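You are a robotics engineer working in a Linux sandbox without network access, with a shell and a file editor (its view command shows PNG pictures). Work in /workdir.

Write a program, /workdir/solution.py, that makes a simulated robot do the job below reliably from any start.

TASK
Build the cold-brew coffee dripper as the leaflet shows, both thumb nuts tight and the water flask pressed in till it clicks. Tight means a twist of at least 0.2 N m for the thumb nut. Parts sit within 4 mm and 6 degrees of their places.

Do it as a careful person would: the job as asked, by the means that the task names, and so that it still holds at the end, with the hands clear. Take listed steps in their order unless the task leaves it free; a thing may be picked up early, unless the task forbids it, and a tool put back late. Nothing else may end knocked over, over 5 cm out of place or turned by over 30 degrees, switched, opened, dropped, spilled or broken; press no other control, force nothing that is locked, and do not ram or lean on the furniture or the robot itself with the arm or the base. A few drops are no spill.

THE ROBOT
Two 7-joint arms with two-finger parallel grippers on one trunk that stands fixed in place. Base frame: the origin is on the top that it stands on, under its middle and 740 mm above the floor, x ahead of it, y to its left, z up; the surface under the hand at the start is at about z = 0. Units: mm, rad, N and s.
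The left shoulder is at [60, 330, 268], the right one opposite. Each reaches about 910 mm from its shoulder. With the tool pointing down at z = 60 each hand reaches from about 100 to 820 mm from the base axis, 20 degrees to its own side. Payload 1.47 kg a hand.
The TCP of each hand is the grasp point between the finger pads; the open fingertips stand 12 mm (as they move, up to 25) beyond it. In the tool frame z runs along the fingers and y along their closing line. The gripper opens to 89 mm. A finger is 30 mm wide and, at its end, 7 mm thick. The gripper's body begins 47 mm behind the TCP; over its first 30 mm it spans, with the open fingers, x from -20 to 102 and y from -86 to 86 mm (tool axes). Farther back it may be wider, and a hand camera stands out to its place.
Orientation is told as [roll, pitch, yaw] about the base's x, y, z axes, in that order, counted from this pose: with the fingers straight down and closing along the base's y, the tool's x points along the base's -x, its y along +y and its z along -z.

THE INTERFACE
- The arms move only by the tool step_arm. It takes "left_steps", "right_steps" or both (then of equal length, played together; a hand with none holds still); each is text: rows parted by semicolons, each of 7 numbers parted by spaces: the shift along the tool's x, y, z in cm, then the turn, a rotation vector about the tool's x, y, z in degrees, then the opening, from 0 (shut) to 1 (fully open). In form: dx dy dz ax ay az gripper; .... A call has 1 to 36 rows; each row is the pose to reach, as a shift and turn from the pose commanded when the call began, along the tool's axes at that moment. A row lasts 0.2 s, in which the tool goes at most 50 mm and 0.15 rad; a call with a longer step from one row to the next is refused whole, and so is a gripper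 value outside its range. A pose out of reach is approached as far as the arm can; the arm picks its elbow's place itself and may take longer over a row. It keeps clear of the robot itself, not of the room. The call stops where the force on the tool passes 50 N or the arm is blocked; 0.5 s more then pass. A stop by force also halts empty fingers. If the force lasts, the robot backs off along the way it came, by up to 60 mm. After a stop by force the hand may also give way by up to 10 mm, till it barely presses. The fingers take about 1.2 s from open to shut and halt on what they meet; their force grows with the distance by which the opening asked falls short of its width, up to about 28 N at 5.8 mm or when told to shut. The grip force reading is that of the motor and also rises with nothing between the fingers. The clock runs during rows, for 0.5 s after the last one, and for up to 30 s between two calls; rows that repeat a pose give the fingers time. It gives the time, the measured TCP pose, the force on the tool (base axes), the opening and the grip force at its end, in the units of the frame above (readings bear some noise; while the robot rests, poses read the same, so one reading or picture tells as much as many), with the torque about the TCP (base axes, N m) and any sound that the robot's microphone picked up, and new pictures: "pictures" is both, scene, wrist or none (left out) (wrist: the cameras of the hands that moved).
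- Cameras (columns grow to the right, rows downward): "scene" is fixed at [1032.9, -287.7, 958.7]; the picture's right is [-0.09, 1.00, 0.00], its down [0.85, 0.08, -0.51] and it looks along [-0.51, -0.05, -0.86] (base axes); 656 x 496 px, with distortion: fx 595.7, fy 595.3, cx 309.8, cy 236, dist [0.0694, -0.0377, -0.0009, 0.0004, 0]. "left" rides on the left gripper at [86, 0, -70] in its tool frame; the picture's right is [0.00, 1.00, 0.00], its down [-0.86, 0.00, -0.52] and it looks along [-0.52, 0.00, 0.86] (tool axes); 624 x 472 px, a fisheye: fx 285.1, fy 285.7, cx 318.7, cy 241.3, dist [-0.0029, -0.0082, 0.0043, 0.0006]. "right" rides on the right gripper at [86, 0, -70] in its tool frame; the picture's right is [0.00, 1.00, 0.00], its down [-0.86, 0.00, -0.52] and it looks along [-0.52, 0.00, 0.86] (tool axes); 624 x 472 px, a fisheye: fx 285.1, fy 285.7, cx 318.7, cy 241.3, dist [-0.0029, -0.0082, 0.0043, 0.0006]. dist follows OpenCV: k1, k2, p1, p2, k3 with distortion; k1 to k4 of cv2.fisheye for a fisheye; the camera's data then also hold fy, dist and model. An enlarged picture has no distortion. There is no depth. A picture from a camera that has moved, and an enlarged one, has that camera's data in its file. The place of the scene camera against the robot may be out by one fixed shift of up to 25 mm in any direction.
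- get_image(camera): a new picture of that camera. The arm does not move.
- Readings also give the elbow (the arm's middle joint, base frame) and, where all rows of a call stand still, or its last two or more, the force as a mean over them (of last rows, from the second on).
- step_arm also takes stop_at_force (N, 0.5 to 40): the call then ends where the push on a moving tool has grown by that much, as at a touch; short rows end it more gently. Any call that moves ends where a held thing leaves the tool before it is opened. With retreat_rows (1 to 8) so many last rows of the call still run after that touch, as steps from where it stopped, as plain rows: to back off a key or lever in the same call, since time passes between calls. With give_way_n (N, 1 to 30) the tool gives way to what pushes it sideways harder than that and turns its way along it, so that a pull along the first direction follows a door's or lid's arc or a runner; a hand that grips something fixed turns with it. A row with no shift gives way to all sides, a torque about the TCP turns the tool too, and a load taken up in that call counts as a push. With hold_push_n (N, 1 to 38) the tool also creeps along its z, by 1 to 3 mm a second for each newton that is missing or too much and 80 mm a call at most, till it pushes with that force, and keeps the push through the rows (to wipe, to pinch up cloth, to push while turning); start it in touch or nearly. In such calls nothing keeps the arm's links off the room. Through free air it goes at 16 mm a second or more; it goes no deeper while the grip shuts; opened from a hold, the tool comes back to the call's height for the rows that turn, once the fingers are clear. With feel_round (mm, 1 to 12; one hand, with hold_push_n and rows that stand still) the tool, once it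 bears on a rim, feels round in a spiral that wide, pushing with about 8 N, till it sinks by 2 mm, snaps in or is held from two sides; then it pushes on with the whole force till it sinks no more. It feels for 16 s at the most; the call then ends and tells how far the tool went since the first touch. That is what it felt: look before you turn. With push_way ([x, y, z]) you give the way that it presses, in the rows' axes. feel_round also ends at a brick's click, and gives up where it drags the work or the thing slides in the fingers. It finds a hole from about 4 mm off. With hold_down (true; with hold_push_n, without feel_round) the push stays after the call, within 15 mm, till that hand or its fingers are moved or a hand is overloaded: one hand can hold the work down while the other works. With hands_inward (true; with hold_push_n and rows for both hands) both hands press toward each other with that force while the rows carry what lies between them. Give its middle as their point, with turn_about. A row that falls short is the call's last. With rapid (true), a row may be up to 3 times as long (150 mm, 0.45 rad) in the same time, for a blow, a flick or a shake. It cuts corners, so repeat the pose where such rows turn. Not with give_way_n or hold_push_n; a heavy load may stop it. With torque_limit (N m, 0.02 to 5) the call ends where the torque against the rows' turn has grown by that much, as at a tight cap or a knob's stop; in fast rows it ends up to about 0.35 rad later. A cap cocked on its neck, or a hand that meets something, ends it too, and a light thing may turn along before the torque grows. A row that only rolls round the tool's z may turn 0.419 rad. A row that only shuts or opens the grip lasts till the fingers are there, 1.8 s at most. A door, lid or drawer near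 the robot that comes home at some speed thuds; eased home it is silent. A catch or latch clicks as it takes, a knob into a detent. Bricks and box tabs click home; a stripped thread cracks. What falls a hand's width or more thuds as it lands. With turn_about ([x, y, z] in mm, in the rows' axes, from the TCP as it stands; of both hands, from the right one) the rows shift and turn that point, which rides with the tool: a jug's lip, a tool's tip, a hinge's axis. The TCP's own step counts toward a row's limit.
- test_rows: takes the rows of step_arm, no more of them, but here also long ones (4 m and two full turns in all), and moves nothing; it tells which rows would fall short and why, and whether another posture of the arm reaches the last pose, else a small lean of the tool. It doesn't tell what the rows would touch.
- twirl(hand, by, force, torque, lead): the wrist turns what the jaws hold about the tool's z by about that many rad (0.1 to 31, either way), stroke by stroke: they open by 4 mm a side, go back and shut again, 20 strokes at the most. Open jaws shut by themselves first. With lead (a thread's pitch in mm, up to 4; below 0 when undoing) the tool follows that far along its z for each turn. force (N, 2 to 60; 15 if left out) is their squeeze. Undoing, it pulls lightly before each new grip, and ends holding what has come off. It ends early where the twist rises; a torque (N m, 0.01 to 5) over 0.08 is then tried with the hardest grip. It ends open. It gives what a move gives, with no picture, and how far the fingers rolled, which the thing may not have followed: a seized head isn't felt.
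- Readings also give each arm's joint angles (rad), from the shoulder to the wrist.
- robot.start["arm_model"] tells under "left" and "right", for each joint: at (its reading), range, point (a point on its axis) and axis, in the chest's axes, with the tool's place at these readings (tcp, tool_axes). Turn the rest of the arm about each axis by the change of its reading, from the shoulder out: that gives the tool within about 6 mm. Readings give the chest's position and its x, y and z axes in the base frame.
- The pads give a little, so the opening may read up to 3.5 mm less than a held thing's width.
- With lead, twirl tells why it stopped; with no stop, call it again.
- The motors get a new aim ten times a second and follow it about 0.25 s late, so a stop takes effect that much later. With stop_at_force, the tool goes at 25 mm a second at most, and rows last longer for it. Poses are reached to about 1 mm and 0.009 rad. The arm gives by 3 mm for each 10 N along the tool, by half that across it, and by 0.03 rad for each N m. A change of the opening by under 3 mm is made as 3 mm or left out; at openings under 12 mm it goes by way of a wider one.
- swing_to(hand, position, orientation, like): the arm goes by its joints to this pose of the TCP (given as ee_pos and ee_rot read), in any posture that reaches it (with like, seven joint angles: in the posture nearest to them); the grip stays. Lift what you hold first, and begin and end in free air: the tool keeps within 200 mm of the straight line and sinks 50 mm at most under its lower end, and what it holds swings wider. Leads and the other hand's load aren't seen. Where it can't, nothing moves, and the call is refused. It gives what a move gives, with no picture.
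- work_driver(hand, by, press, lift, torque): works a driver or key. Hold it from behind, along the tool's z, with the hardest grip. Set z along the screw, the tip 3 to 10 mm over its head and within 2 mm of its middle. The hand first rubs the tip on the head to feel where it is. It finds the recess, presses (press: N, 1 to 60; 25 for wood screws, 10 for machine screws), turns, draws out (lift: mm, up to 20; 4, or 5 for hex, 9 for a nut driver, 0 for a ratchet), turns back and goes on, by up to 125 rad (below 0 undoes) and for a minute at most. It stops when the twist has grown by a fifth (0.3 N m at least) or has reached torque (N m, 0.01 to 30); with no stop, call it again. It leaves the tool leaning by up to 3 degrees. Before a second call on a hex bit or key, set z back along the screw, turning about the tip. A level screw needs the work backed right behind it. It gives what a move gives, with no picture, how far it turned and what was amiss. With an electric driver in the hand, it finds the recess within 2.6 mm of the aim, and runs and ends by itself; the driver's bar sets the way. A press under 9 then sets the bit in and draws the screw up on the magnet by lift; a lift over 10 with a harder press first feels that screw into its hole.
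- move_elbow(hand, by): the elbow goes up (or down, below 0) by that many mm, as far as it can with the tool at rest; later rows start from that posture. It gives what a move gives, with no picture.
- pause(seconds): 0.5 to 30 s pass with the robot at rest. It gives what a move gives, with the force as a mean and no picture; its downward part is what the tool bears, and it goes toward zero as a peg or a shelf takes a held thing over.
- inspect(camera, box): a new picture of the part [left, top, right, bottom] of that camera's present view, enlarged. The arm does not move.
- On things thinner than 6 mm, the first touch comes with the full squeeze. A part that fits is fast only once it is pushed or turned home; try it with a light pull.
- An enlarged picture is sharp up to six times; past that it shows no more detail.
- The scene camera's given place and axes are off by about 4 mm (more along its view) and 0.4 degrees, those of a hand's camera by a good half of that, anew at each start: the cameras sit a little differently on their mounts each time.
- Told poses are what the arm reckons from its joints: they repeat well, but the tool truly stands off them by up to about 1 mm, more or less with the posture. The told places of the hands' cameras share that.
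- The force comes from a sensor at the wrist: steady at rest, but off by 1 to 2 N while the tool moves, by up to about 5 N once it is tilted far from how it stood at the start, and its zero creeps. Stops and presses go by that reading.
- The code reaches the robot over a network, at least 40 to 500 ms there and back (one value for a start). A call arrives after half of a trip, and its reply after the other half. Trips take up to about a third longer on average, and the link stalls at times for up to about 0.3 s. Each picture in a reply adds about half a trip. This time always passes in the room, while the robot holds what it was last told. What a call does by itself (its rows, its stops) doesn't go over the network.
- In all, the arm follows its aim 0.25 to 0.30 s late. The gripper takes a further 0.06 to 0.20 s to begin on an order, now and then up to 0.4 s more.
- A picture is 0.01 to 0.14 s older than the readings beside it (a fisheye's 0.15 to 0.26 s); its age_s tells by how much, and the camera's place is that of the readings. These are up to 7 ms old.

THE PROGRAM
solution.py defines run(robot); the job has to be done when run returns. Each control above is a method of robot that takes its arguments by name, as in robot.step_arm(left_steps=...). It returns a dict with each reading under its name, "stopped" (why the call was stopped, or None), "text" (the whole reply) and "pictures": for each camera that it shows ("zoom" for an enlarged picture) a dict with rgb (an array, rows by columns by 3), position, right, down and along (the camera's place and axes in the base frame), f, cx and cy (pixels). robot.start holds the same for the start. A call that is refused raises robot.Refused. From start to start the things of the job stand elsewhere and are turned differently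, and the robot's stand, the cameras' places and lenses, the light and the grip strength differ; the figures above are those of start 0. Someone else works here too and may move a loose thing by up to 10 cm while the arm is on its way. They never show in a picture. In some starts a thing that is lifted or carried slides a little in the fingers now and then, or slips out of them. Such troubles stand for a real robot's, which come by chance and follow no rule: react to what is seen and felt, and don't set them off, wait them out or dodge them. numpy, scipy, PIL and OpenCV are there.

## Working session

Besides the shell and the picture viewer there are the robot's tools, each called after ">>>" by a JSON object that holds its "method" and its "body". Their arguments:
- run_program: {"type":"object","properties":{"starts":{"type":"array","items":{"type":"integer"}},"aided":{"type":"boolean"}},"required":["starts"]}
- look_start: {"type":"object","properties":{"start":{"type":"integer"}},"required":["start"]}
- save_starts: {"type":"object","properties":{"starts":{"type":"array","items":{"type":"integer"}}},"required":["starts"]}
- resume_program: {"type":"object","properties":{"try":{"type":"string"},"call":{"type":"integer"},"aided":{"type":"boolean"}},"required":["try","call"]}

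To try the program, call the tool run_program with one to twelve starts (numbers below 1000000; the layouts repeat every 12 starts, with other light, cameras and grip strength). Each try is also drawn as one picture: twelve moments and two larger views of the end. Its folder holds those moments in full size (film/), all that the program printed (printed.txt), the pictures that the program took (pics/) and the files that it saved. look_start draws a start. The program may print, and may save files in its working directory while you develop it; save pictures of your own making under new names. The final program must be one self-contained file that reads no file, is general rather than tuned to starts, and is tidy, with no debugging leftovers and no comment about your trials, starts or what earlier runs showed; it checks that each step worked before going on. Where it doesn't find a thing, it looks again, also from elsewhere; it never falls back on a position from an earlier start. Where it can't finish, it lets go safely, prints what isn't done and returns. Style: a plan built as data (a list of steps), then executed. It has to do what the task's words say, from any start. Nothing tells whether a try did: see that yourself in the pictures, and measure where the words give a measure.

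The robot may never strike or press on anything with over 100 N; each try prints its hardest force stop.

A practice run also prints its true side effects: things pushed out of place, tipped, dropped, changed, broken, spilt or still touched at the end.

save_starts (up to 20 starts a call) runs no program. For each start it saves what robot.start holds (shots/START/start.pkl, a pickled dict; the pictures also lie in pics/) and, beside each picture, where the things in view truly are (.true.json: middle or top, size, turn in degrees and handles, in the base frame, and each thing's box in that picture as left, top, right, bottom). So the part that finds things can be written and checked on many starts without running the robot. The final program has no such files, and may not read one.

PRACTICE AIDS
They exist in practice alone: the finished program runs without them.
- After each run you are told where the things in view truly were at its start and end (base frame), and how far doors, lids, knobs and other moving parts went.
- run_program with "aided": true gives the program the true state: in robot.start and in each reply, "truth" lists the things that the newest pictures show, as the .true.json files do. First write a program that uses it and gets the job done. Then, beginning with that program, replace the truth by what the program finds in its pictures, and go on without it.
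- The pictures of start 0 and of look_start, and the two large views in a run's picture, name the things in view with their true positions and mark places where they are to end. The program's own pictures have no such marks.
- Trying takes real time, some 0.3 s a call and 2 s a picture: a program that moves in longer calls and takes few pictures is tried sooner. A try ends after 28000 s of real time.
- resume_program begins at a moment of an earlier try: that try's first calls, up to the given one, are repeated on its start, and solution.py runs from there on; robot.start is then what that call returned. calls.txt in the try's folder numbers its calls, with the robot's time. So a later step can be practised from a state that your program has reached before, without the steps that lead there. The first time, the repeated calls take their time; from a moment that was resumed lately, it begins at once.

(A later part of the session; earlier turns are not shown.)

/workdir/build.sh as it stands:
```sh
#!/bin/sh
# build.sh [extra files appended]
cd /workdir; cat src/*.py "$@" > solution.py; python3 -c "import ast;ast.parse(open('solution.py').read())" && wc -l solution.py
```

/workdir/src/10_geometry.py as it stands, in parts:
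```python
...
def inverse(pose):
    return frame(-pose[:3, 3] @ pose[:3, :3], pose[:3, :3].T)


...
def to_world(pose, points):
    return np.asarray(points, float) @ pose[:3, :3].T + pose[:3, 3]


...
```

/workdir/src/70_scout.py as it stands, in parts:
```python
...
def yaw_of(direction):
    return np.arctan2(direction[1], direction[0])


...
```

View /workdir/pics/m.png

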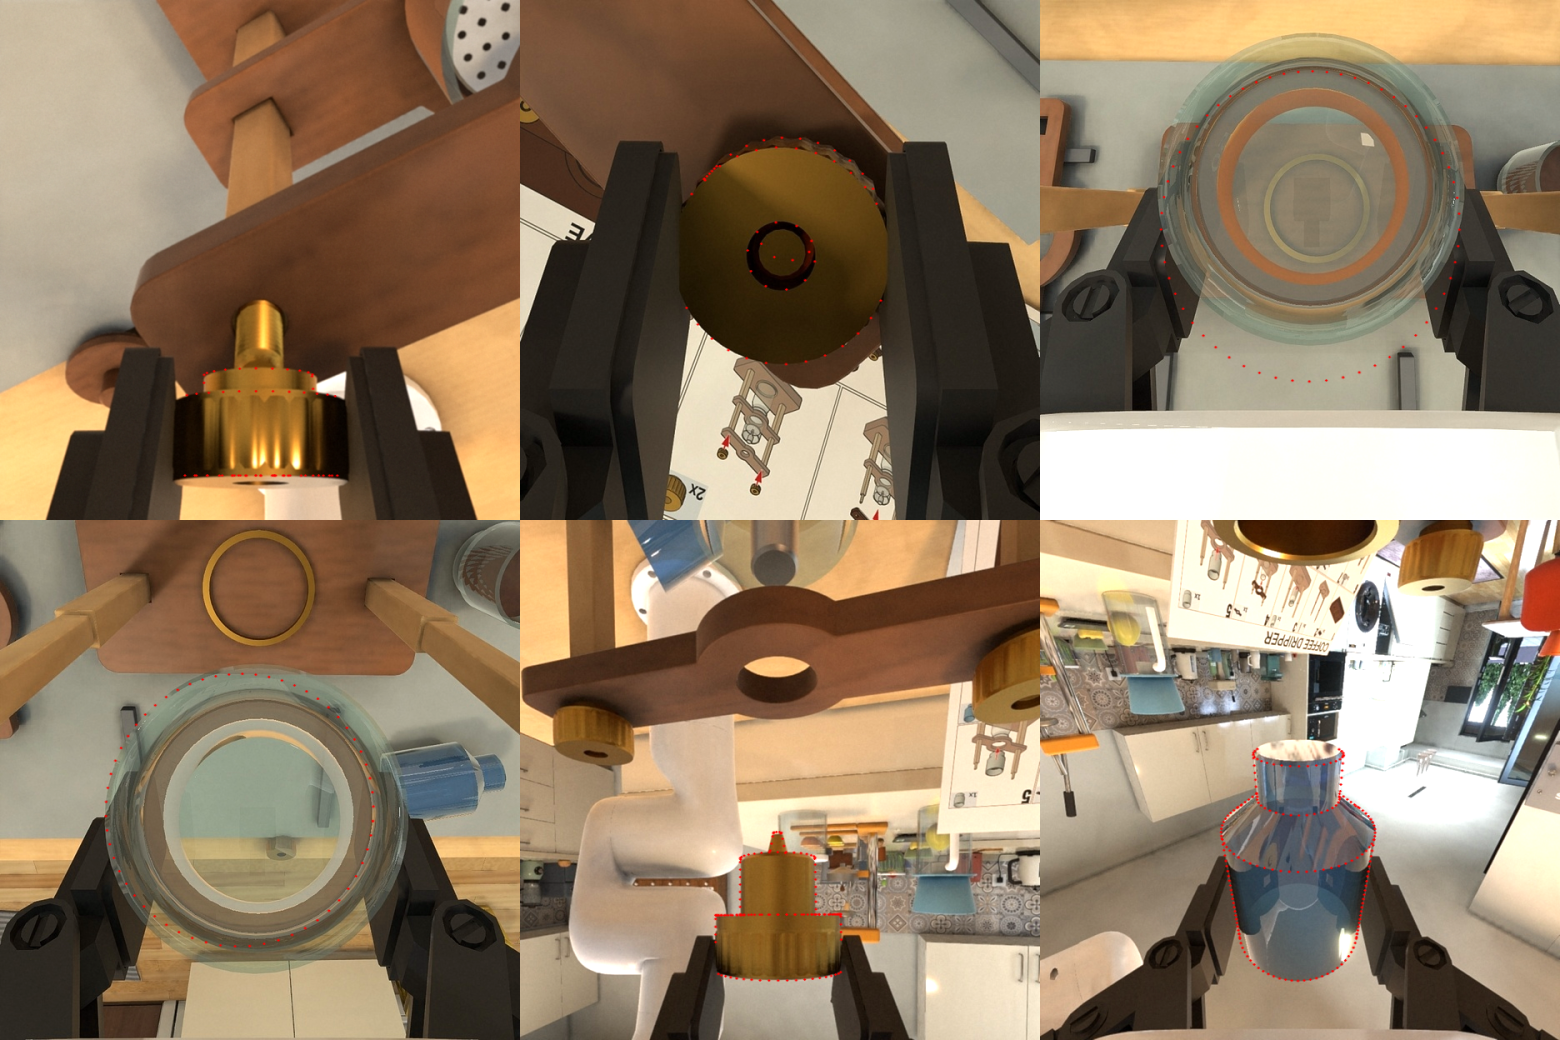

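```bash
cd /workdir; cat dev/t15b.sh; timeout 550 dev/t15b.sh 5 9 2>&1 | tail -8; ./build.sh dev/log.py; cp solution.py dev/solution_029.py
```

```text
#!/bin/sh
cd /workdir/dev; python3 t15.py "$@" 2>&1 | uniq | cut -c1-600
5 left 0 swings 86 left-arm 1 66s relays 1 OVERHANG 10.00 carafe
9 left 0 swings 96 left-arm 7 314s relays 4 OVERHANG 10.00 thumb nut
2583 solution.py
```

>>> {"method": "run_program", "body": {"starts": [84,85,86,87,88,89,90,91,92,93,94,95]}}

```text
start 84: the program ran to its end; ended at 1371 s after 562 calls; force stops 0; side effects: none; picture: runs/029_start84/film.png
truly, at the start (base frame, mm): stepped post middle [438.0, -184.0, 27.0], turned 51.0 degrees; stepped post middle [484.0, -138.0, 27.0], turned 51.0 degrees; small carafe middle [196.0, -309.0, 44.0], turned 161.0 degrees; wide shelf middle [509.0, -396.0, 24.0], turned -135.0 degrees; grounds glass middle [225.0, -95.0, 46.0], turned 175.0 degrees; drip sieve middle [378.0, 0.0, 31.0], turned -56.0 degrees; narrow shelf middle [587.0, -474.0, 24.0], turned -135.0 degrees; drip valve middle [170.0, -218.0, 34.0], turned -98.0 degrees; flask lid middle [77.0, -112.0, 26.0], turned 15.0 degrees; thumb nut middle [709.0, -375.0, 19.0], turned -100.0 degrees; thumb nut middle [697.0, -249.0, 8.0], turned 62.0 degrees; water flask middle [200.0, 70.0, 40.0], turned -165.0 degrees; dripper plinth middle [354.0, -269.0, 30.0], turned 135.0 degrees; dripper parts board middle [396.0, -226.0, 20.0], turned 135.0 degrees; dripper leaflet middle [377.0, -683.0, 133.0], turned 137.0 degrees
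truly, at the end (base frame, mm): stepped post middle [407.0, -321.0, 142.0], turned -137.0 degrees; stepped post middle [301.0, -216.0, 142.0], turned -136.0 degrees; small carafe middle [355.0, -268.0, 84.0], turned -125.0 degrees; wide shelf middle [354.0, -268.0, 146.0], turned 135.0 degrees; grounds glass middle [354.0, -268.0, 164.0], turned 145.0 degrees; drip sieve middle [356.0, -268.0, 194.0], turned -86.0 degrees; narrow shelf middle [354.0, -269.0, 246.0], turned -44.0 degrees; drip valve middle [354.0, -268.0, 246.0], turned 7.0 degrees; flask lid middle [354.0, -269.0, 348.0], turned -60.0 degrees; thumb nut middle [406.0, -321.0, 259.0], turned -112.0 degrees; thumb nut middle [301.0, -216.0, 259.0], turned 52.0 degrees; water flask middle [354.0, -268.0, 298.0], turned 6.0 degrees; water filter funnel middle [-28.0, -933.0, 339.0], turned -135.0 degrees; filter jug middle [-10.0, -915.0, 235.0], turned -135.0 degrees; dripper leaflet middle [377.0, -683.0, 133.0], turned 137.0 degrees
The dripper is built.

start 85: the program ran to its end; ended at 1362 s after 599 calls; force stops 0; side effects: none; picture: runs/029_start85/film.png
truly, at the start (base frame, mm): stepped post middle [438.0, -184.0, 27.0], turned 51.0 degrees; stepped post middle [484.0, -138.0, 27.0], turned 51.0 degrees; small carafe middle [127.0, -230.0, 45.0], turned -125.0 degrees; wide shelf middle [509.0, -396.0, 24.0], turned -135.0 degrees; grounds glass middle [262.0, -85.0, 46.0], turned 135.0 degrees; drip sieve middle [185.0, -153.0, 31.0], turned -174.0 degrees; narrow shelf middle [587.0, -474.0, 24.0], turned -135.0 degrees; drip valve middle [246.0, 11.0, 34.0], turned -59.0 degrees; flask lid middle [113.0, -85.0, 26.0], turned 135.0 degrees; thumb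 nut middle [450.0, -20.0, 8.0], turned 45.0 degrees; thumb nut middle [629.0, -232.0, 19.0], turned 2.0 degrees; water flask middle [328.0, -30.0, 40.0], turned 175.0 degrees; dripper parts board middle [396.0, -226.0, 20.0], turned 135.0 degrees; dripper plinth middle [354.0, -269.0, 30.0], turned 135.0 degrees; dripper leaflet middle [402.0, -713.0, 133.0], turned 140.0 degrees
truly, at the end (base frame, mm): stepped post middle [301.0, -216.0, 142.0], turned -136.0 degrees; stepped post middle [407.0, -321.0, 142.0], turned -137.0 degrees; small carafe middle [354.0, -267.0, 84.0], turned -150.0 degrees; wide shelf middle [354.0, -269.0, 146.0], turned 135.0 degrees; grounds glass middle [353.0, -268.0, 164.0], turned 105.0 degrees; drip sieve middle [354.0, -268.0, 194.0], turned -159.0 degrees; narrow shelf middle [354.0, -269.0, 246.0], turned -44.0 degrees; drip valve middle [355.0, -269.0, 246.0], turned -119.0 degrees; flask lid middle [354.0, -269.0, 348.0], turned 75.0 degrees; thumb nut middle [406.0, -321.0, 259.0], turned 18.0 degrees; thumb nut middle [301.0, -216.0, 259.0], turned -7.0 degrees; water flask middle [355.0, -269.0, 298.0], turned 26.0 degrees; water filter funnel middle [-28.0, -933.0, 339.0], turned -135.0 degrees; filter jug middle [-10.0, -915.0, 235.0], turned -135.0 degrees; dripper leaflet middle [402.0, -713.0, 133.0], turned 140.0 degrees
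The dripper is built.

start 86: the program ran to its end; ended at 1270 s after 542 calls; force stops 0; side effects: none; picture: runs/029_start86/film.png
truly, at the start (base frame, mm): stepped post middle [438.0, -184.0, 27.0], turned 52.0 degrees; stepped post middle [484.0, -138.0, 27.0], turned 52.0 degrees; small carafe middle [83.0, -130.0, 50.0], turned 120.0 degrees; wide shelf middle [509.0, -396.0, 24.0], turned -135.0 degrees; grounds glass middle [203.0, 93.0, 46.0], turned 11.0 degrees; drip sieve middle [456.0, -25.0, 27.0], turned -176.0 degrees; narrow shelf middle [587.0, -474.0, 24.0], turned -135.0 degrees; drip valve middle [356.0, 86.0, 17.0], turned 23.0 degrees; flask lid middle [149.0, -45.0, 26.0], turned 82.0 degrees; thumb nut middle [371.0, -424.0, 19.0], turned -159.0 degrees; thumb nut middle [718.0, -283.0, 8.0], turned -159.0 degrees; water flask middle [178.0, -292.0, 32.0], turned -112.0 degrees; dripper plinth middle [354.0, -269.0, 30.0], turned 135.0 degrees; dripper leaflet middle [388.0, -686.0, 133.0], turned 137.0 degrees; dripper parts board middle [396.0, -226.0, 20.0], turned 135.0 degrees
truly, at the end (base frame, mm): stepped post middle [301.0, -216.0, 142.0], turned -45.0 degrees; stepped post middle [407.0, -322.0, 142.0], turned -137.0 degrees; small carafe middle [352.0, -269.0, 84.0], turned 155.0 degrees; wide shelf middle [354.0, -269.0, 146.0], turned 135.0 degrees; grounds glass middle [355.0, -268.0, 164.0], turned -64.0 degrees; drip sieve middle [356.0, -267.0, 194.0], turned 159.0 degrees; narrow shelf middle [355.0, -269.0, 246.0], turned -45.0 degrees; drip valve middle [355.0, -269.0, 246.0], turned -110.0 degrees; flask lid middle [355.0, -268.0, 348.0], turned 37.0 degrees; thumb nut middle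 [407.0, -322.0, 259.0], turned -160.0 degrees; thumb nut middle [301.0, -216.0, 259.0], turned -152.0 degrees; water flask middle [355.0, -269.0, 298.0], turned -179.0 degrees; filter jug middle [-10.0, -915.0, 235.0], turned -135.0 degrees; dripper leaflet middle [388.0, -686.0, 133.0], turned 137.0 degrees
The dripper is built.

start 87: the program ran to its end; ended at 1567 s after 552 calls; force stops 0; side effects: none; picture: runs/029_start87/film.png
truly, at the start (base frame, mm): stepped post middle [438.0, -184.0, 27.0], turned 53.0 degrees; stepped post middle [484.0, -138.0, 27.0], turned 53.0 degrees; small carafe middle [165.0, -144.0, 50.0], turned -52.0 degrees; wide shelf middle [509.0, -396.0, 24.0], turned -135.0 degrees; grounds glass middle [334.0, -28.0, 46.0], turned 79.0 degrees; drip sieve middle [403.0, 32.0, 26.0], turned 128.0 degrees; narrow shelf middle [587.0, -474.0, 24.0], turned -135.0 degrees; drip valve middle [91.0, -181.0, 23.0], turned -117.0 degrees; flask lid middle [185.0, 123.0, 20.0], turned -166.0 degrees; thumb nut middle [704.0, -268.0, 8.0], turned 178.0 degrees; thumb nut middle [516.0, -89.0, 11.0], turned 130.0 degrees; water flask middle [208.0, -67.0, 40.0], turned 134.0 degrees; dripper leaflet middle [376.0, -657.0, 133.0], turned 135.0 degrees; dripper parts board middle [396.0, -226.0, 20.0], turned 135.0 degrees; dripper plinth middle [354.0, -269.0, 30.0], turned 135.0 degrees
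truly, at the end (base frame, mm): stepped post middle [301.0, -216.0, 142.0], turned -136.0 degrees; stepped post middle [407.0, -322.0, 142.0], turned -138.0 degrees; small carafe middle [354.0, -269.0, 84.0], turned -20.0 degrees; wide shelf middle [354.0, -269.0, 146.0], turned 135.0 degrees; grounds glass middle [355.0, -269.0, 164.0], turned 49.0 degrees; drip sieve middle [356.0, -268.0, 194.0], turned 98.0 degrees; narrow shelf middle [354.0, -269.0, 246.0], turned -45.0 degrees; drip valve middle [355.0, -269.0, 246.0], turned -71.0 degrees; flask lid middle [355.0, -269.0, 348.0], turned 132.0 degrees; thumb nut middle [301.0, -216.0, 259.0], turned 155.0 degrees; thumb nut middle [407.0, -322.0, 259.0], turned 105.0 degrees; water flask middle [355.0, -269.0, 298.0], turned 72.0 degrees; water filter funnel middle [-28.0, -933.0, 339.0], turned -135.0 degrees; filter jug middle [-10.0, -915.0, 235.0], turned -135.0 degrees; dripper leaflet middle [376.0, -657.0, 133.0], turned 135.0 degrees
The dripper is built.

start 88: the program ran to its end; ended at 1377 s after 549 calls; force stops 0; side effects: none; picture: runs/029_start88/film.png
truly, at the start (base frame, mm): stepped post middle [438.0, -184.0, 27.0], turned 57.0 degrees; stepped post middle [484.0, -138.0, 27.0], turned 57.0 degrees; small carafe middle [116.0, -227.0, 44.0], turned -127.0 degrees; wide shelf middle [509.0, -396.0, 24.0], turned -135.0 degrees; grounds glass middle [274.0, -109.0, 46.0], turned -136.0 degrees; drip sieve middle [368.0, 2.0, 31.0], turned -92.0 degrees; narrow shelf middle [587.0, -474.0, 24.0], turned -135.0 degrees; drip valve middle [177.0, 117.0, 23.0], turned 128.0 degrees; flask lid middle [113.0, -85.0, 26.0], turned 135.0 degrees; thumb nut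 middle [708.0, -371.0, 19.0], turned -97.0 degrees; thumb nut middle [714.0, -457.0, 8.0], turned 50.0 degrees; water flask middle [197.0, -146.0, 40.0], turned -146.0 degrees; dripper plinth middle [354.0, -269.0, 30.0], turned 135.0 degrees; dripper parts board middle [396.0, -226.0, 20.0], turned 135.0 degrees; dripper leaflet middle [404.0, -712.0, 133.0], turned 123.0 degrees
truly, at the end (base frame, mm): stepped post middle [301.0, -216.0, 142.0], turned -136.0 degrees; stepped post middle [407.0, -321.0, 142.0], turned -137.0 degrees; small carafe middle [353.0, -270.0, 84.0], turned -154.0 degrees; wide shelf middle [354.0, -269.0, 146.0], turned 135.0 degrees; grounds glass middle [354.0, -268.0, 164.0], turned -151.0 degrees; drip sieve middle [356.0, -267.0, 194.0], turned -121.0 degrees; narrow shelf middle [354.0, -268.0, 246.0], turned -45.0 degrees; drip valve middle [355.0, -269.0, 246.0], turned 83.0 degrees; flask lid middle [354.0, -268.0, 348.0], turned 75.0 degrees; thumb nut middle [407.0, -321.0, 259.0], turned -93.0 degrees; thumb nut middle [301.0, -216.0, 259.0], turned 72.0 degrees; water flask middle [355.0, -269.0, 298.0], turned 67.0 degrees; water filter funnel middle [-28.0, -933.0, 339.0], turned -135.0 degrees; filter jug middle [-10.0, -915.0, 235.0], turned -135.0 degrees; dripper leaflet middle [404.0, -712.0, 133.0], turned 123.0 degrees
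The dripper is built.

start 89: the program ran to its end; ended at 1596 s after 619 calls; force stops 0; side effects: none; picture: runs/029_start89/film.png
truly, at the start (base frame, mm): stepped post middle [438.0, -184.0, 27.0], turned 48.0 degrees; stepped post middle [484.0, -138.0, 27.0], turned 48.0 degrees; small carafe middle [190.0, -343.0, 28.0], turned -36.0 degrees; wide shelf middle [509.0, -396.0, 24.0], turned -135.0 degrees; grounds glass middle [284.0, -90.0, 46.0], turned 23.0 degrees; drip sieve middle [160.0, 96.0, 25.0], turned -120.0 degrees; narrow shelf middle [587.0, -474.0, 24.0], turned -135.0 degrees; drip valve middle [204.0, 48.0, 28.0], turned 110.0 degrees; flask lid middle [88.0, -186.0, 21.0], turned -43.0 degrees; thumb nut middle [474.0, -68.0, 19.0], turned 70.0 degrees; thumb nut middle [343.0, -407.0, 19.0], turned -152.0 degrees; water flask middle [134.0, 13.0, 40.0], turned 144.0 degrees; dripper plinth middle [354.0, -269.0, 30.0], turned 135.0 degrees; dripper leaflet middle [355.0, -697.0, 133.0], turned 121.0 degrees; dripper parts board middle [396.0, -226.0, 20.0], turned 135.0 degrees
truly, at the end (base frame, mm): stepped post middle [407.0, -321.0, 142.0], turned -136.0 degrees; stepped post middle [301.0, -216.0, 142.0], turned -136.0 degrees; small carafe middle [354.0, -268.0, 84.0], turned 12.0 degrees; wide shelf middle [354.0, -269.0, 146.0], turned 135.0 degrees; grounds glass middle [354.0, -269.0, 164.0], turned -22.0 degrees; drip sieve middle [355.0, -269.0, 194.0], turned -45.0 degrees; narrow shelf middle [354.0, -268.0, 246.0], turned -44.0 degrees; drip valve middle [353.0, -268.0, 246.0], turned -154.0 degrees; flask lid middle [353.0, -268.0, 348.0], turned 3.0 degrees; thumb nut middle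 [301.0, -216.0, 259.0], turned 35.0 degrees; thumb nut middle [406.0, -321.0, 259.0], turned -146.0 degrees; water flask middle [353.0, -268.0, 298.0], turned 124.0 degrees; water filter funnel middle [-28.0, -933.0, 339.0], turned -135.0 degrees; filter jug middle [-10.0, -915.0, 235.0], turned -135.0 degrees; dripper leaflet middle [355.0, -697.0, 133.0], turned 121.0 degrees
The dripper is built.

start 90: the program ran to its end; ended at 1517 s after 648 calls; force stops 0; side effects: none; picture: runs/029_start90/film.png
truly, at the start (base frame, mm): stepped post middle [438.0, -184.0, 27.0], turned 48.0 degrees; stepped post middle [484.0, -138.0, 27.0], turned 48.0 degrees; small carafe middle [365.0, -20.0, 50.0], turned 44.0 degrees; wide shelf middle [509.0, -396.0, 24.0], turned -135.0 degrees; grounds glass middle [246.0, -96.0, 46.0], turned -102.0 degrees; drip sieve middle [211.0, 93.0, 31.0], turned -66.0 degrees; narrow shelf middle [587.0, -474.0, 24.0], turned -135.0 degrees; drip valve middle [120.0, -72.0, 34.0], turned -10.0 degrees; flask lid middle [71.0, -160.0, 22.0], turned -39.0 degrees; thumb nut middle [646.0, -245.0, 19.0], turned -39.0 degrees; thumb nut middle [712.0, -287.0, 12.0], turned 155.0 degrees; water flask middle [167.0, -241.0, 40.0], turned -116.0 degrees; dripper leaflet middle [440.0, -704.0, 133.0], turned 137.0 degrees; dripper plinth middle [354.0, -269.0, 30.0], turned 135.0 degrees; dripper parts board middle [396.0, -226.0, 20.0], turned 135.0 degrees
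truly, at the end (base frame, mm): stepped post middle [301.0, -215.0, 142.0], turned -137.0 degrees; stepped post middle [406.0, -321.0, 142.0], turned -137.0 degrees; small carafe middle [353.0, -267.0, 84.0], turned 7.0 degrees; wide shelf middle [354.0, -268.0, 146.0], turned 135.0 degrees; grounds glass middle [354.0, -269.0, 164.0], turned -132.0 degrees; drip sieve middle [356.0, -268.0, 194.0], turned -126.0 degrees; narrow shelf middle [354.0, -269.0, 246.0], turned -45.0 degrees; drip valve middle [354.0, -268.0, 246.0], turned -25.0 degrees; flask lid middle [354.0, -268.0, 348.0], turned 37.0 degrees; thumb nut middle [301.0, -215.0, 259.0], turned -49.0 degrees; thumb nut middle [406.0, -321.0, 259.0], turned -70.0 degrees; water flask middle [354.0, -268.0, 298.0], turned -141.0 degrees; filter jug middle [-10.0, -915.0, 235.0], turned -135.0 degrees
set in the flask: the flask isn't where it was
The dripper is built.

start 91: the program ran to its end; ended at 1437 s after 575 calls; force stops 0; side effects: none; picture: runs/029_start91/film.png
truly, at the start (base frame, mm): stepped post middle [438.0, -184.0, 27.0], turned 50.0 degrees; stepped post middle [484.0, -138.0, 27.0], turned 50.0 degrees; small carafe middle [208.0, -191.0, 50.0], turned 4.0 degrees; wide shelf middle [509.0, -396.0, 24.0], turned -135.0 degrees; grounds glass middle [262.0, -49.0, 46.0], turned 153.0 degrees; drip sieve middle [126.0, -122.0, 31.0], turned -61.0 degrees; narrow shelf middle [587.0, -474.0, 24.0], turned -135.0 degrees; drip valve middle [173.0, 101.0, 23.0], turned -108.0 degrees; flask lid middle [98.0, -206.0, 17.0], turned 50.0 degrees; thumb nut middle [586.0, -156.0, 8.0], turned -168.0 degrees; thumb nut middle [627.0, -201.0, 11.0],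 turned 152.0 degrees; water flask middle [123.0, 7.0, 40.0], turned -89.0 degrees; dripper leaflet middle [392.0, -665.0, 133.0], turned 137.0 degrees; dripper plinth middle [354.0, -269.0, 30.0], turned 135.0 degrees; dripper parts board middle [396.0, -226.0, 20.0], turned 135.0 degrees
truly, at the end (base frame, mm): stepped post middle [301.0, -216.0, 142.0], turned -136.0 degrees; stepped post middle [407.0, -322.0, 142.0], turned -138.0 degrees; small carafe middle [354.0, -269.0, 84.0], turned -41.0 degrees; wide shelf middle [354.0, -269.0, 146.0], turned 135.0 degrees; grounds glass middle [354.0, -269.0, 164.0], turned 108.0 degrees; drip sieve middle [354.0, -269.0, 194.0], turned -46.0 degrees; narrow shelf middle [354.0, -269.0, 246.0], turned -44.0 degrees; drip valve middle [355.0, -269.0, 246.0], turned -167.0 degrees; flask lid middle [354.0, -269.0, 348.0], turned 95.0 degrees; thumb nut middle [406.0, -322.0, 259.0], turned -164.0 degrees; thumb nut middle [301.0, -216.0, 259.0], turned 143.0 degrees; water flask middle [355.0, -269.0, 298.0], turned 135.0 degrees; water filter funnel middle [-28.0, -933.0, 339.0], turned -135.0 degrees; filter jug middle [-10.0, -915.0, 235.0], turned -135.0 degrees; dripper leaflet middle [392.0, -665.0, 133.0], turned 137.0 degrees
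set in the flask: the flask has moved
The dripper is built.

start 92: the program ran to its end; ended at 1476 s after 606 calls; force stops 0; side effects: none; picture: runs/029_start92/film.png
truly, at the start (base frame, mm): stepped post middle [438.0, -184.0, 27.0], turned 53.0 degrees; stepped post middle [484.0, -138.0, 27.0], turned 53.0 degrees; small carafe middle [178.0, -286.0, 45.0], turned -22.0 degrees; wide shelf middle [509.0, -396.0, 24.0], turned -135.0 degrees; grounds glass middle [234.0, -169.0, 46.0], turned 165.0 degrees; drip sieve middle [130.0, 48.0, 27.0], turned 14.0 degrees; narrow shelf middle [587.0, -474.0, 24.0], turned -135.0 degrees; drip valve middle [83.0, -175.0, 23.0], turned 176.0 degrees; flask lid middle [212.0, 96.0, 26.0], turned 147.0 degrees; thumb nut middle [507.0, -81.0, 11.0], turned 122.0 degrees; thumb nut middle [767.0, -332.0, 8.0], turned 25.0 degrees; water flask middle [250.0, 9.0, 40.0], turned -169.0 degrees; dripper parts board middle [396.0, -226.0, 20.0], turned 135.0 degrees; dripper plinth middle [354.0, -269.0, 30.0], turned 135.0 degrees; dripper leaflet middle [368.0, -650.0, 133.0], turned 144.0 degrees
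truly, at the end (base frame, mm): stepped post middle [301.0, -216.0, 142.0], turned -137.0 degrees; stepped post middle [407.0, -321.0, 142.0], turned -137.0 degrees; small carafe middle [353.0, -270.0, 84.0], turned 29.0 degrees; wide shelf middle [354.0, -268.0, 146.0], turned 135.0 degrees; grounds glass middle [354.0, -268.0, 164.0], turned 149.0 degrees; drip sieve middle [356.0, -268.0, 194.0], turned 55.0 degrees; narrow shelf middle [354.0, -269.0, 246.0], turned -45.0 degrees; drip valve middle [355.0, -269.0, 246.0], turned -139.0 degrees; flask lid middle [355.0, -269.0, 348.0], turned 102.0 degrees; thumb nut middle [406.0, -321.0, 259.0], turned 84.0 degrees; thumb nut middle [301.0, -216.0, 259.0], turned 36.0 degrees; water flask middle [355.0, -269.0, 298.0], turned 47.0 degrees; water filter funnel middle [-28.0, -933.0, 339.0], turned -135.0 degrees; filter jug middle [-10.0, -915.0, 235.0], turned -135.0 degrees; dripper leaflet middle [368.0, -650.0, 133.0], turned 144.0 degrees
set in the wide shelf: the wide shelf slipped out of the fingers
press the flask in: the right hand was held up
The dripper is built.

start 93: the program ran to its end; ended at 810 s after 448 calls; force stops 0; side effects: tower nut1 is still touched; picture: runs/029_start93/film.png
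truly, at the start (base frame, mm): stepped post middle [438.0, -184.0, 27.0], turned 55.0 degrees; stepped post middle [484.0, -138.0, 27.0], turned 55.0 degrees; small carafe middle [137.0, -255.0, 42.0], turned -99.0 degrees; wide shelf middle [509.0, -396.0, 24.0], turned -135.0 degrees; grounds glass middle [157.0, 156.0, 28.0], turned 46.0 degrees; drip sieve middle [340.0, 29.0, 31.0], turned 12.0 degrees; narrow shelf middle [587.0, -474.0, 24.0], turned -135.0 degrees; drip valve middle [255.0, 9.0, 34.0], turned -139.0 degrees; flask lid middle [78.0, -183.0, 20.0], turned -169.0 degrees; thumb nut middle [774.0, -427.0, 8.0], turned 11.0 degrees; thumb nut middle [607.0, -149.0, 8.0], turned 83.0 degrees; water flask middle [306.0, -76.0, 40.0], turned -53.0 degrees; dripper plinth middle [354.0, -269.0, 30.0], turned 135.0 degrees; dripper parts board middle [396.0, -226.0, 20.0], turned 135.0 degrees; dripper leaflet middle [348.0, -666.0, 133.0], turned 140.0 degrees
truly, at the end (base frame, mm): stepped post middle [301.0, -215.0, 142.0], turned -135.0 degrees; stepped post middle [406.0, -321.0, 142.0], turned -135.0 degrees; small carafe middle [355.0, -268.0, 84.0], turned -97.0 degrees; wide shelf middle [354.0, -268.0, 146.0], turned 135.0 degrees; grounds glass middle [354.0, -268.0, 164.0], turned -133.0 degrees; drip sieve middle [354.0, -268.0, 194.0], turned -33.0 degrees; narrow shelf middle [354.0, -268.0, 246.0], turned -45.0 degrees; drip valve middle [255.0, 9.0, 34.0], turned -139.0 degrees; flask lid middle [78.0, -184.0, 20.0], turned -169.0 degrees; thumb nut middle [774.0, -427.0, 8.0], turned 11.0 degrees; thumb nut middle [129.0, -600.0, 378.0], turned 25.0 degrees; water flask middle [304.0, -79.0, 40.0], turned -124.0 degrees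; water filter funnel middle [-28.0, -933.0, 339.0], turned -135.0 degrees; dripper leaflet middle [348.0, -666.0, 133.0], turned 140.0 degrees; filter jug middle [-10.0, -915.0, 235.0], turned -135.0 degrees
set in the first nut: the first nut doesn't go in
set in the first nut: the first nut doesn't go in
set in the first nut: the first nut doesn't go in
set in the first nut: the first nut doesn't go in
set in the first nut: the first nut doesn't go in
set in the first nut: the first nut doesn't go in
set in the first nut: the first nut doesn't go in
set in the first nut: the first nut doesn't go in
set in the first nut: the first nut doesn't go in
set in the first nut: the first nut doesn't go in
set in the first nut: the first nut doesn't go in
set in the first nut: the first nut doesn't go in
Not done: set in the first nut; tighten the first nut; set in the second nut; tighten the second nut; make sure that the first nut is still tight; set in the valve; set in the flask; press the flask in; set in the lid

start 94: the program ran to its end; ended at 1396 s after 554 calls; force stops 0; side effects: none; picture: runs/029_start94/film.png
truly, at the start (base frame, mm): stepped post middle [438.0, -184.0, 27.0], turned 58.0 degrees; stepped post middle [484.0, -138.0, 27.0], turned 58.0 degrees; small carafe middle [210.0, -170.0, 50.0], turned -126.0 degrees; wide shelf middle [509.0, -396.0, 24.0], turned -135.0 degrees; grounds glass middle [331.0, 0.0, 46.0], turned -36.0 degrees; drip sieve middle [172.0, 92.0, 27.0], turned -72.0 degrees; narrow shelf middle [587.0, -474.0, 24.0], turned -135.0 degrees; drip valve middle [330.0, 96.0, 23.0], turned -34.0 degrees; flask lid middle [163.0, -252.0, 22.0], turned 40.0 degrees; thumb nut middle [673.0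, -348.0, 19.0], turned -8.0 degrees; thumb nut middle [722.0, -411.0, 19.0], turned 24.0 degrees; water flask middle [117.0, -101.0, 40.0], turned 134.0 degrees; dripper parts board middle [396.0, -226.0, 20.0], turned 135.0 degrees; dripper plinth middle [354.0, -269.0, 30.0], turned 135.0 degrees; dripper leaflet middle [343.0, -680.0, 133.0], turned 135.0 degrees
truly, at the end (base frame, mm): stepped post middle [406.0, -321.0, 142.0], turned -137.0 degrees; stepped post middle [301.0, -216.0, 142.0], turned -136.0 degrees; small carafe middle [352.0, -268.0, 84.0], turned -152.0 degrees; wide shelf middle [354.0, -268.0, 146.0], turned 135.0 degrees; grounds glass middle [354.0, -268.0, 164.0], turned -81.0 degrees; drip sieve middle [356.0, -267.0, 194.0], turned 19.0 degrees; narrow shelf middle [354.0, -268.0, 246.0], turned -45.0 degrees; drip valve middle [355.0, -268.0, 246.0], turned 58.0 degrees; flask lid middle [356.0, -268.0, 348.0], turned 100.0 degrees; thumb nut middle [301.0, -216.0, 259.0], turned -2.0 degrees; thumb nut middle [406.0, -321.0, 259.0], turned 29.0 degrees; water flask middle [355.0, -268.0, 298.0], turned 121.0 degrees; dripper leaflet middle [343.0, -680.0, 133.0], turned 135.0 degrees; filter jug middle [-10.0, -915.0, 235.0], turned -135.0 degrees
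The dripper is built.

start 95: the program ran to its end; ended at 1564 s after 619 calls; force stops 0; side effects: none; picture: runs/029_start95/film.png
truly, at the start (base frame, mm): stepped post middle [438.0, -184.0, 27.0], turned 56.0 degrees; stepped post middle [484.0, -138.0, 27.0], turned 56.0 degrees; small carafe middle [105.0, -212.0, 45.0], turned 21.0 degrees; wide shelf middle [509.0, -396.0, 24.0], turned -135.0 degrees; grounds glass middle [279.0, -110.0, 46.0], turned -125.0 degrees; drip sieve middle [368.0, 11.0, 31.0], turned 165.0 degrees; narrow shelf middle [587.0, -474.0, 24.0], turned -135.0 degrees; drip valve middle [135.0, 67.0, 17.0], turned 49.0 degrees; flask lid middle [79.0, -106.0, 26.0], turned -17.0 degrees; thumb nut middle [693.0, -492.0, 8.0], turned -125.0 degrees; thumb nut middle [620.0, -567.0, 8.0], turned -145.0 degrees; water flask middle [191.0, -309.0, 32.0], turned -149.0 degrees; dripper leaflet middle [349.0, -678.0, 133.0], turned 147.0 degrees; dripper plinth middle [354.0, -269.0, 30.0], turned 135.0 degrees; dripper parts board middle [396.0, -226.0, 20.0], turned 135.0 degrees
truly, at the end (base frame, mm): stepped post middle [301.0, -216.0, 142.0], turned -136.0 degrees; stepped post middle [407.0, -322.0, 142.0], turned -138.0 degrees; small carafe middle [355.0, -269.0, 84.0], turned -4.0 degrees; wide shelf middle [354.0, -269.0, 146.0], turned 135.0 degrees; grounds glass middle [354.0, -269.0, 164.0], turned -154.0 degrees; drip sieve middle [356.0, -269.0, 194.0], turned 135.0 degrees; narrow shelf middle [354.0, -269.0, 246.0], turned -44.0 degrees; drip valve middle [355.0, -269.0, 246.0], turned 132.0 degrees; flask lid middle [355.0, -269.0, 348.0], turned -101.0 degrees; thumb nut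 middle [301.0, -216.0, 259.0], turned -113.0 degrees; thumb nut middle [407.0, -322.0, 259.0], turned -151.0 degrees; water flask middle [355.0, -269.0, 298.0], turned -130.0 degrees; water filter funnel middle [-28.0, -933.0, 339.0], turned -135.0 degrees; filter jug middle [-10.0, -915.0, 235.0], turned -135.0 degrees; dripper leaflet middle [349.0, -678.0, 133.0], turned 147.0 degrees
tighten the second nut: the second nut doesn't sit right
set in the lid: the lid slipped out of the fingers
The dripper is built.
```

```bash
cd /workdir; ./lg 029_start93 'zzzz' 200 | awk '/set in the first nut/{f=1} f' | head -70
```

```text
===== set in the first nut
   [402] t734 step_arm r {1} -> [352.7, -268.2, 323.8] F[-0.1, 0.0, -0.5] g42.6  
   [403] t737 swing_to r {} -> [606.4, -148.4, 88.4] F[0.2, 0.3, -0.2] g42.6  
  fit#97 track thumb nut | 0.83 p1.2 [ 1.2 -0.5  1. ] [0.2 0.5 0. ]
   [406] t739 step_arm r {3, 'saf': 6} -> [607.9, -149.7, 64.2] F[0.0, 0.1, -0.6] g42.6  
  fit#98 track thumb nut | 0.84 p1.2 [ 0.1 -0.2  0.3] [-0.1  0.1  0. ]
   [409] t743 step_arm r {9, 'saf': 6} -> [607.7, -149.3, 29.9] F[-0.1, 0.0, -0.4] g42.6  
   [410] t744 step_arm r {1} -> [607.7, -149.4, 29.7] F[0.0, 0.0, -0.4] g27.4  
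   [411] t747 step_arm r {5, 'saf': 15} -> [606.9, -148.8, 79.8] F[-0.3, 0.0, -1.3] g27.4  
  fit#99 track_held thumb nut | 0.82 p0.3 [-0.3 -0.2 -0.3] [0.2 0.  0. ]
   [414] t750 swing_to r {} -> [299.3, -216.0, 342.5] F[-0.1, -0.1, -1.2] g27.4  
  fit#100 track_held thumb nut | 0.64 p3 [ 0.8 -0.1 -4.1] [-0.   5.5  0. ]
  fit#101 track_held thumb nut | 0.61 p3 [-11.7  -0.2   5.2] [ 0.3  3.6 -0. ]
  fit#102 track_held thumb nut | 0.65 p3 [-5.3 -0.2 11.1] [ 0.3 10.9 -0. ]
  fit#103 track_held thumb nut | 0.58 p3 [12.8 -0.  -1.4] [  0.1 -12.9   0. ]
  fit#104 track_held thumb nut | 0.65 p3 [-1.8 -0.2 12.1] [ 0.3 28.  -0.1]
  fit#105 track_held thumb nut | 0.43 p3 [ 5.1 -1.6  1.7] [-0.7 -7.3 -0. ]
  fit#106 track_held thumb nut | 0.61 p3 [-2.7 -0.3 -0.6] [-0.6  5.5  0. ]
  fit#107 track_dripper plinth | 0.82 p1.2 [0.5 1.1 0.1] [ 0.  0. -0.]
   [417] t755 swing_to r {} -> [302.6, -217.6, 346.3] F[-0.3, 0.1, -1.2] g27.4  
  fit#108 track_held thumb nut | 0.81 p1.2 [-0.5  0.1 -0.1] [ 0.  -5.4 -0. ]
  fit#109 track_dripper plinth | 0.87 p3 [-0.8  0.4 -1.1] [ 0.9 -1.1 -0. ]
   [420] t758 swing_to r {} -> [300.1, -214.4, 345.1] F[-0.1, 0.0, -1.1] g27.4  
  fit#110 track_held thumb nut | 0.83 p0.3 [-0.  -0.1 -0.1] [ 0. -0. -0.]
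  fit#111 track_dripper plinth | 0.87 p1.2 [ 0.  -0.2 -0.1] [-0.1  0.1  0. ]
   miss [ -0.17  -0.93 -30.59] h 59.59 turn 0.25
   [423] t761 step_arm r {7, 'saf': 5} -> [300.2, -215.5, 314.7] F[0.1, -0.2, -1.0] g27.4  
  fit#112 track_held thumb nut | 0.82 p0.3 [-0.1  0.1  0.1] [-0.   0.1 -0. ]
  fit#113 track_dripper plinth | 0.83 p0.5 [-0.2  0.2  0.2] [ 0.1 -0.  -0. ]
   miss [ -0.31   0.46 -10.12] h 29.12 turn 0.17
   [426] t764 step_arm r {3, 'saf': 5} -> [299.9, -215.8, 304.7] F[0.2, 0.0, -1.0] g27.4  
  fit#114 track_held thumb nut | 0.83 p0.3 [-0.  -0.   0.1] [-0.  0. -0.]
  fit#115 track_dripper plinth | 0.84 p0.2 [0.1 0.1 0. ] [ 0. -0. -0.]
   miss [-0.02  0.8  -2.13] h 19.13 turn 0.14
   [429] t766 step_arm r {1, 'saf': 5} -> [299.7, -214.4, 302.4] F[0.0, 0.0, -1.0] g27.4  
   [430] t769 step_arm r {21, 'saf': 5} -> [300.3, -214.4, 297.9] F[-0.1, -0.2, 0.0] g27.4 row 10 TOUCH 
   stop at 12.23 [-0.1 -0.2  0. ]
   [431] t786 step_arm r {2, 'hold_push_n': 10, 'feel_round': 3} -> [302.7, -212.2, 297.9] F[-0.3, -0.4, 6.2] g27.4  ['the right tool went since the first touch: [1.7, 1.9, 0.0]']
   [432] t788 step_arm r {17, 'saf': 5} -> [302.6, -212.3, 290.1] F[-0.1, -0.3, 0.4] g27.0 row 11 TOUCH 
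  fit#116 track_held thumb nut | 0.67 p7 [-11.2  -1.5  10.2] [ 0.1 35.3  0. ]
  fit#117 track_held thumb nut | 0.64 p3 [-7.3 -0.8  2.5] [ 0.6 -7.5  0. ]
  fit#118 track_held thumb nut | 0.65 p3 [-2.4  0.5  2.2] [ 0.3 22.9  0. ]
  fit#119 track_held thumb nut | 0.68 p3 [ 2.5 -3.6  0.6] [-0.2 10.6 -0. ]
  fit#120 track_held thumb nut | 0.62 p3 [-2.  -1.2 -2.9] [ 0.3 -4.7  0. ]
  fit#121 track_held thumb nut | 0.73 p3 [-2.8  0.4  0.9] [-0.1 -6.5  0. ]
  fit#122 track_held thumb nut | 0.61 p3 [-3.3 -1.5 -4.9] [ 0.6 11.2 -0. ]
   TIPPED
   [435] t794 step_arm r {6, 'saf': 25} -> [301.6, -213.4, 317.5] F[0.0, -0.3, -1.1] g27.0  
SETBACK the first nut doesn't go in 
===== set in the first nut
   [436] t795 step_arm r {1} -> [301.6, -213.3, 317.4] F[0.0, -0.3, -1.1] g27.0  
SETBACK the first nut doesn't go in 
===== set in the first nut
   [437] t796 step_arm r {1} -> [301.6, -213.3, 317.4] F[-0.2, -0.1, -1.0] g27.0  
SETBACK the first nut doesn't go in 
===== set in the first nut
   [438] t797 step_arm r {1} -> [301.6, -213.3, 317.4] F[-0.1, -0.3, -1.1] g27.0  
SETBACK the first nut doesn't go in 
===== set in the first nut
   [439] t798 step_arm r {1} -> [301.6, -213.3, 317.4] F[-0.1, -0.2, -1.1] g27.0  
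SETBACK the first nut doesn't go in 
===== set in the first nut
   [440] t799 step_arm r {1} -> [301.6, -213.3, 317.4] F[0.0, -0.2, -1.1] g27.0  
SETBACK the first nut doesn't go in 
===== set in the first nut
   [441] t800 step_arm r {1} -> [301.6, -213.3, 317.4] F[0.0, -0.2, -1.2] g27.0  
SETBACK the first nut doesn't go in 
===== set in the first nut
   [442] t802 step_arm r {1} -> [301.6, -213.3, 317.4] F[0.0, -0.3, -1.1] g27.0  
SETBACK the first nut doesn't go in 
```

```bash
cd /workdir; ./lg 029_start92 'zzzz' 200 | awk '/press the flask/{f=1} /set in the lid/{f=0} f' | head -50; echo; ./lg 029_start95 'zzzz' 200 | awk '/tighten the second/{f=1} /make sure/{f=0} f' | head -50
```

```text
===== press the flask in
   [558] t1391 step_arm r {1} -> [379.6, -242.6, 386.6] F[0.0, 0.3, 1.4] g49.0  
   [559] t1393 swing_to r {} -> [353.7, -268.0, 428.6] F[-0.4, 0.2, 1.1] g49.0  
  fit#157 track_dripper plinth | 0.85 p1.2 [0.8 0.3 0.6] [-0.3  0.3  0.2]
   [562] t1396 step_arm r {3, 'saf': 6} -> [353.7, -267.6, 405.2] F[-0.1, -0.3, 1.0] g49.0  
  fit#158 track_dripper plinth | 0.88 p1.2 [-0.   0.3  0.1] [-0.  0. -0.]
   [565] t1401 step_arm r {9, 'saf': 6} -> [354.3, -267.4, 369.7] F[0.1, 0.0, 0.9] g49.0  
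   [566] t1406 step_arm r {22, 'saf': 22} -> [354.4, -265.9, 362.2] F[-0.7, 0.5, 3.5] g51.7 row 21 TOUCH ['heard: snap']
   [567] t1406 step_arm r {7} -> [354.1, -267.3, 362.9] F[0.4, 0.1, 0.8] g49.0 row 1 (right hand): the held thing left the tool 
SETBACK the right hand was held up 
===== press the flask in
   [568] t1408 step_arm r {3, 'saf': 20} -> [353.9, -267.6, 392.7] F[0.0, -0.3, 0.9] g49.0  
   [569] t1410 swing_to r {} -> [354.3, -266.4, 430.4] F[0.4, -0.4, 0.7] g49.0  
  fit#159 track_dripper plinth | 0.87 p1.2 [-0.2 -0.7 -0.8] [ 0.  0. -0.]
   [572] t1413 step_arm r {3, 'saf': 6} -> [353.9, -268.4, 403.9] F[0.1, -0.1, 1.4] g49.0  
  fit#160 track_dripper plinth | 0.87 p1.2 [-0.2  0.5  0.2] [-0.  0.  0.]
   [575] t1418 step_arm r {9, 'saf': 6} -> [354.0, -267.5, 369.2] F[0.1, -0.2, 1.5] g49.0  
   [576] t1422 step_arm r {22, 'saf': 22} -> [354.5, -267.5, 362.8] F[-1.3, 0.6, 4.0] g48.3 row 21 TOUCH 
   [577] t1425 step_arm r {7} -> [354.1, -267.7, 423.2] F[0.0, -0.3, 0.8] g49.3  

===== tighten the second nut
   [437] t1097 twirl r {'by': 31, 'force': 15, 'torque': 0.3, 'lead': 1.25} -> [405.9, -321.8, 294.0] F[0.0, 0.5, -0.1] g40.4  ['fingers rolled: 12.392', 'strokes: 6']
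   [438] t1112 twirl r {'by': 31, 'force': 15, 'torque': 0.3, 'lead': 1.25} -> [406.2, -321.5, 297.1] F[0.1, 0.5, 0.2] g0.0 the grip shut on nothing ['fingers rolled: 0.0', 'strokes: 0']
   [439] t1114 step_arm r {1} -> [405.2, -321.5, 297.3] F[0.2, 0.7, -0.4] g52.8  
   [440] t1118 step_arm r {6, 'saf': 8} -> [404.3, -319.9, 357.5] F[0.2, 0.8, -0.4] g52.8  
  fit#121 track_dripper plinth | 0.94 p1.2 [ 0.3  0.3 -0.7] [-0.   0.1  0. ]
  fit#122 track thumb nut | 0.78 p1.2 [0.1 1.7 1.9] [ 1.6  1.2 -0. ]
   seated? [-0.76  1.22  2.65] 1.99
   [443] t1122 step_arm r {1} -> [404.4, -319.9, 357.3] F[0.3, 0.6, -0.4] g88.8  
   [444] t1124 swing_to r {} -> [397.5, -335.3, 374.4] F[-0.2, 0.9, -0.3] g88.8  
   [447] t1131 swing_to r {} -> [395.6, -307.5, 374.8] F[0.6, 0.2, -0.1] g88.8  
  fit#123 examine thumb nut | 0.92 p3 [ 0.6 -1.4  3.4] [-1.5 -1.2 -0. ]
   alikes [0.92 0.54]
  fit#124 track_dripper plinth | 0.95 p1.2 [ 0.1  0.  -0.3] [ 0.2 -0.2  0.2]
   seated? [-0.67 -0.32  6.31] 0.11
SETBACK the second nut doesn't sit right 
===== tighten the second nut
   [450] t1135 step_arm r {1} -> [395.4, -307.4, 374.6] F[0.3, 0.3, -0.1] g52.8  
   [451] t1137 swing_to r {} -> [407.6, -321.6, 347.9] F[0.2, 0.6, -0.6] g52.8  
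  fit#125 track_dripper plinth | 0.93 p1.2 [-0.5  0.4  1.1] [ 0. -0. -0.]
   [454] t1140 step_arm r {3, 'saf': 6} -> [407.0, -321.6, 324.1] F[0.1, 0.5, -0.2] g52.8  
  fit#126 track_dripper plinth | 0.93 p1.2 [ 0.2  0.1 -0.3] [ 0.1  0.  -0. ]
   [457] t1145 step_arm r {9, 'saf': 6} -> [407.0, -321.0, 288.7] F[0.2, 0.4, -0.1] g52.8  
   [458] t1212 twirl r {'by': 31, 'force': 15, 'torque': 0.3, 'lead': 1.25} -> [406.4, -320.1, 284.0] F[-0.2, 1.1, -0.5] g41.2  ['fingers rolled: 21.118', 'strokes: 7']
   [459] t1248 twirl r {'by': 31, 'force': 15, 'torque': 0.3, 'lead': 1.25} -> [407.4, -320.3, 284.2] F[0.0, 1.2, -0.5] g41.2 the twist at the wrist rose to the torque asked for ['fingers rolled: 4.85
   [460] t1249 step_arm r {1} -> [407.4, -320.3, 284.2] F[0.1, 0.8, -0.4] g53.2  
   [461] t1253 step_arm r {6, 'saf': 8} -> [407.6, -320.1, 344.2] F[-0.1, 0.9, -0.6] g53.2  
  fit#127 track_dripper plinth | 0.93 p1.2 [ 0.1 -0.2 -0.5] [-0.3  0.2 -0.1]
  fit#128 track thumb nut | 0.92 p1.2 [-0.3 -0.5  1.3] [0.1 0.3 0. ]
   seated? [-0.18  0.2   1.76] 0.33
```

```bash
cd /workdir/dev; cat > t42.py <<'E'
from fv import *
rows=[]
for d in sorted(glob.glob('/workdir/runs/02[679]_start*')):
    F=L(d+'/fits.pkl')
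    lasttrack=None; seq=[]
    for i,e in enumerate(F):
        n=e['items'][0][0]
        if e['tag']=='track' and n=='thumb nut': lasttrack=e['items'][0][1]; seq=[]
        if e['tag']=='track_held' and n=='thumb nut': seq.append(i)
        if e['tag']=='track_dripper' and seq and seq[-1]==i-1 and len(seq)==4:
            h=F[i-1]; cam=h['views'][0]['cam']; tool=h['arms'][cam][0]; nut=h['items'][0][1]
            g=inverse(tool)@nut; g0=inverse(F[seq[0]]['arms'][cam][0])@F[seq[0]]['items'][0][2]
            posts=[p for m,p,*_ in e['items'] if m=='post']; top=min((to_world(p,[0,0,246]) for p in posts),key=lambda t:np.linalg.norm(t-nut[:3,3]))
            true=np.array([300.9,-215.9,265]) if top[0]<350 else np.array([407.1,-322.1,265])
            err=(top-true)@tool[:3,:3]
            rows.append([lasttrack[2,3]-(11 if lasttrack[2,3]>5.5 else 0),*g0[:3,3],*(g-g0)[:3,3],*err,np.degrees(yaw_of(tool[:3,0])),top[0]<350])
A=np.array(rows); np.set_printoptions(precision=2,suppress=True,linewidth=200)
print(len(A),'restz g0xyz dgxyz studerr(tool xyz) yaw first')
print(np.median(A,0)); print(A.std(0))
for k in (0,1): print(k,np.median(A[A[:,-1]==k],0),A[A[:,-1]==k].std(0))
E
python3 t42.py; cd ..; python3 dev/fv.py 029_start93 3 99 100 108 114 115 121
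```

```text
53 restz g0xyz dgxyz studerr(tool xyz) yaw first
[  1.94  -0.07  -0.    30.54   0.    -0.16   0.31   0.13  -0.31  -0.35 -29.83   1.  ]
[ 1.58  0.39  0.    0.85  0.32  0.17  0.91  1.14  1.01  0.79 71.34  0.5 ]
0 [  2.01  -0.01  -0.    30.43   0.08  -0.15   0.32   0.38  -0.06  -0.6  -30.11   0.  ] [ 1.1   0.42  0.    0.8   0.35  0.16  1.21  1.38  1.35  0.78 80.75  0.  ]
1 [  1.94  -0.07   0.    30.55  -0.06  -0.16   0.31   0.02  -0.46  -0.11 -14.82   1.  ] [ 1.93  0.36  0.    0.88  0.24  0.18  0.41  0.77  0.47  0.75 57.5   0.  ]
```

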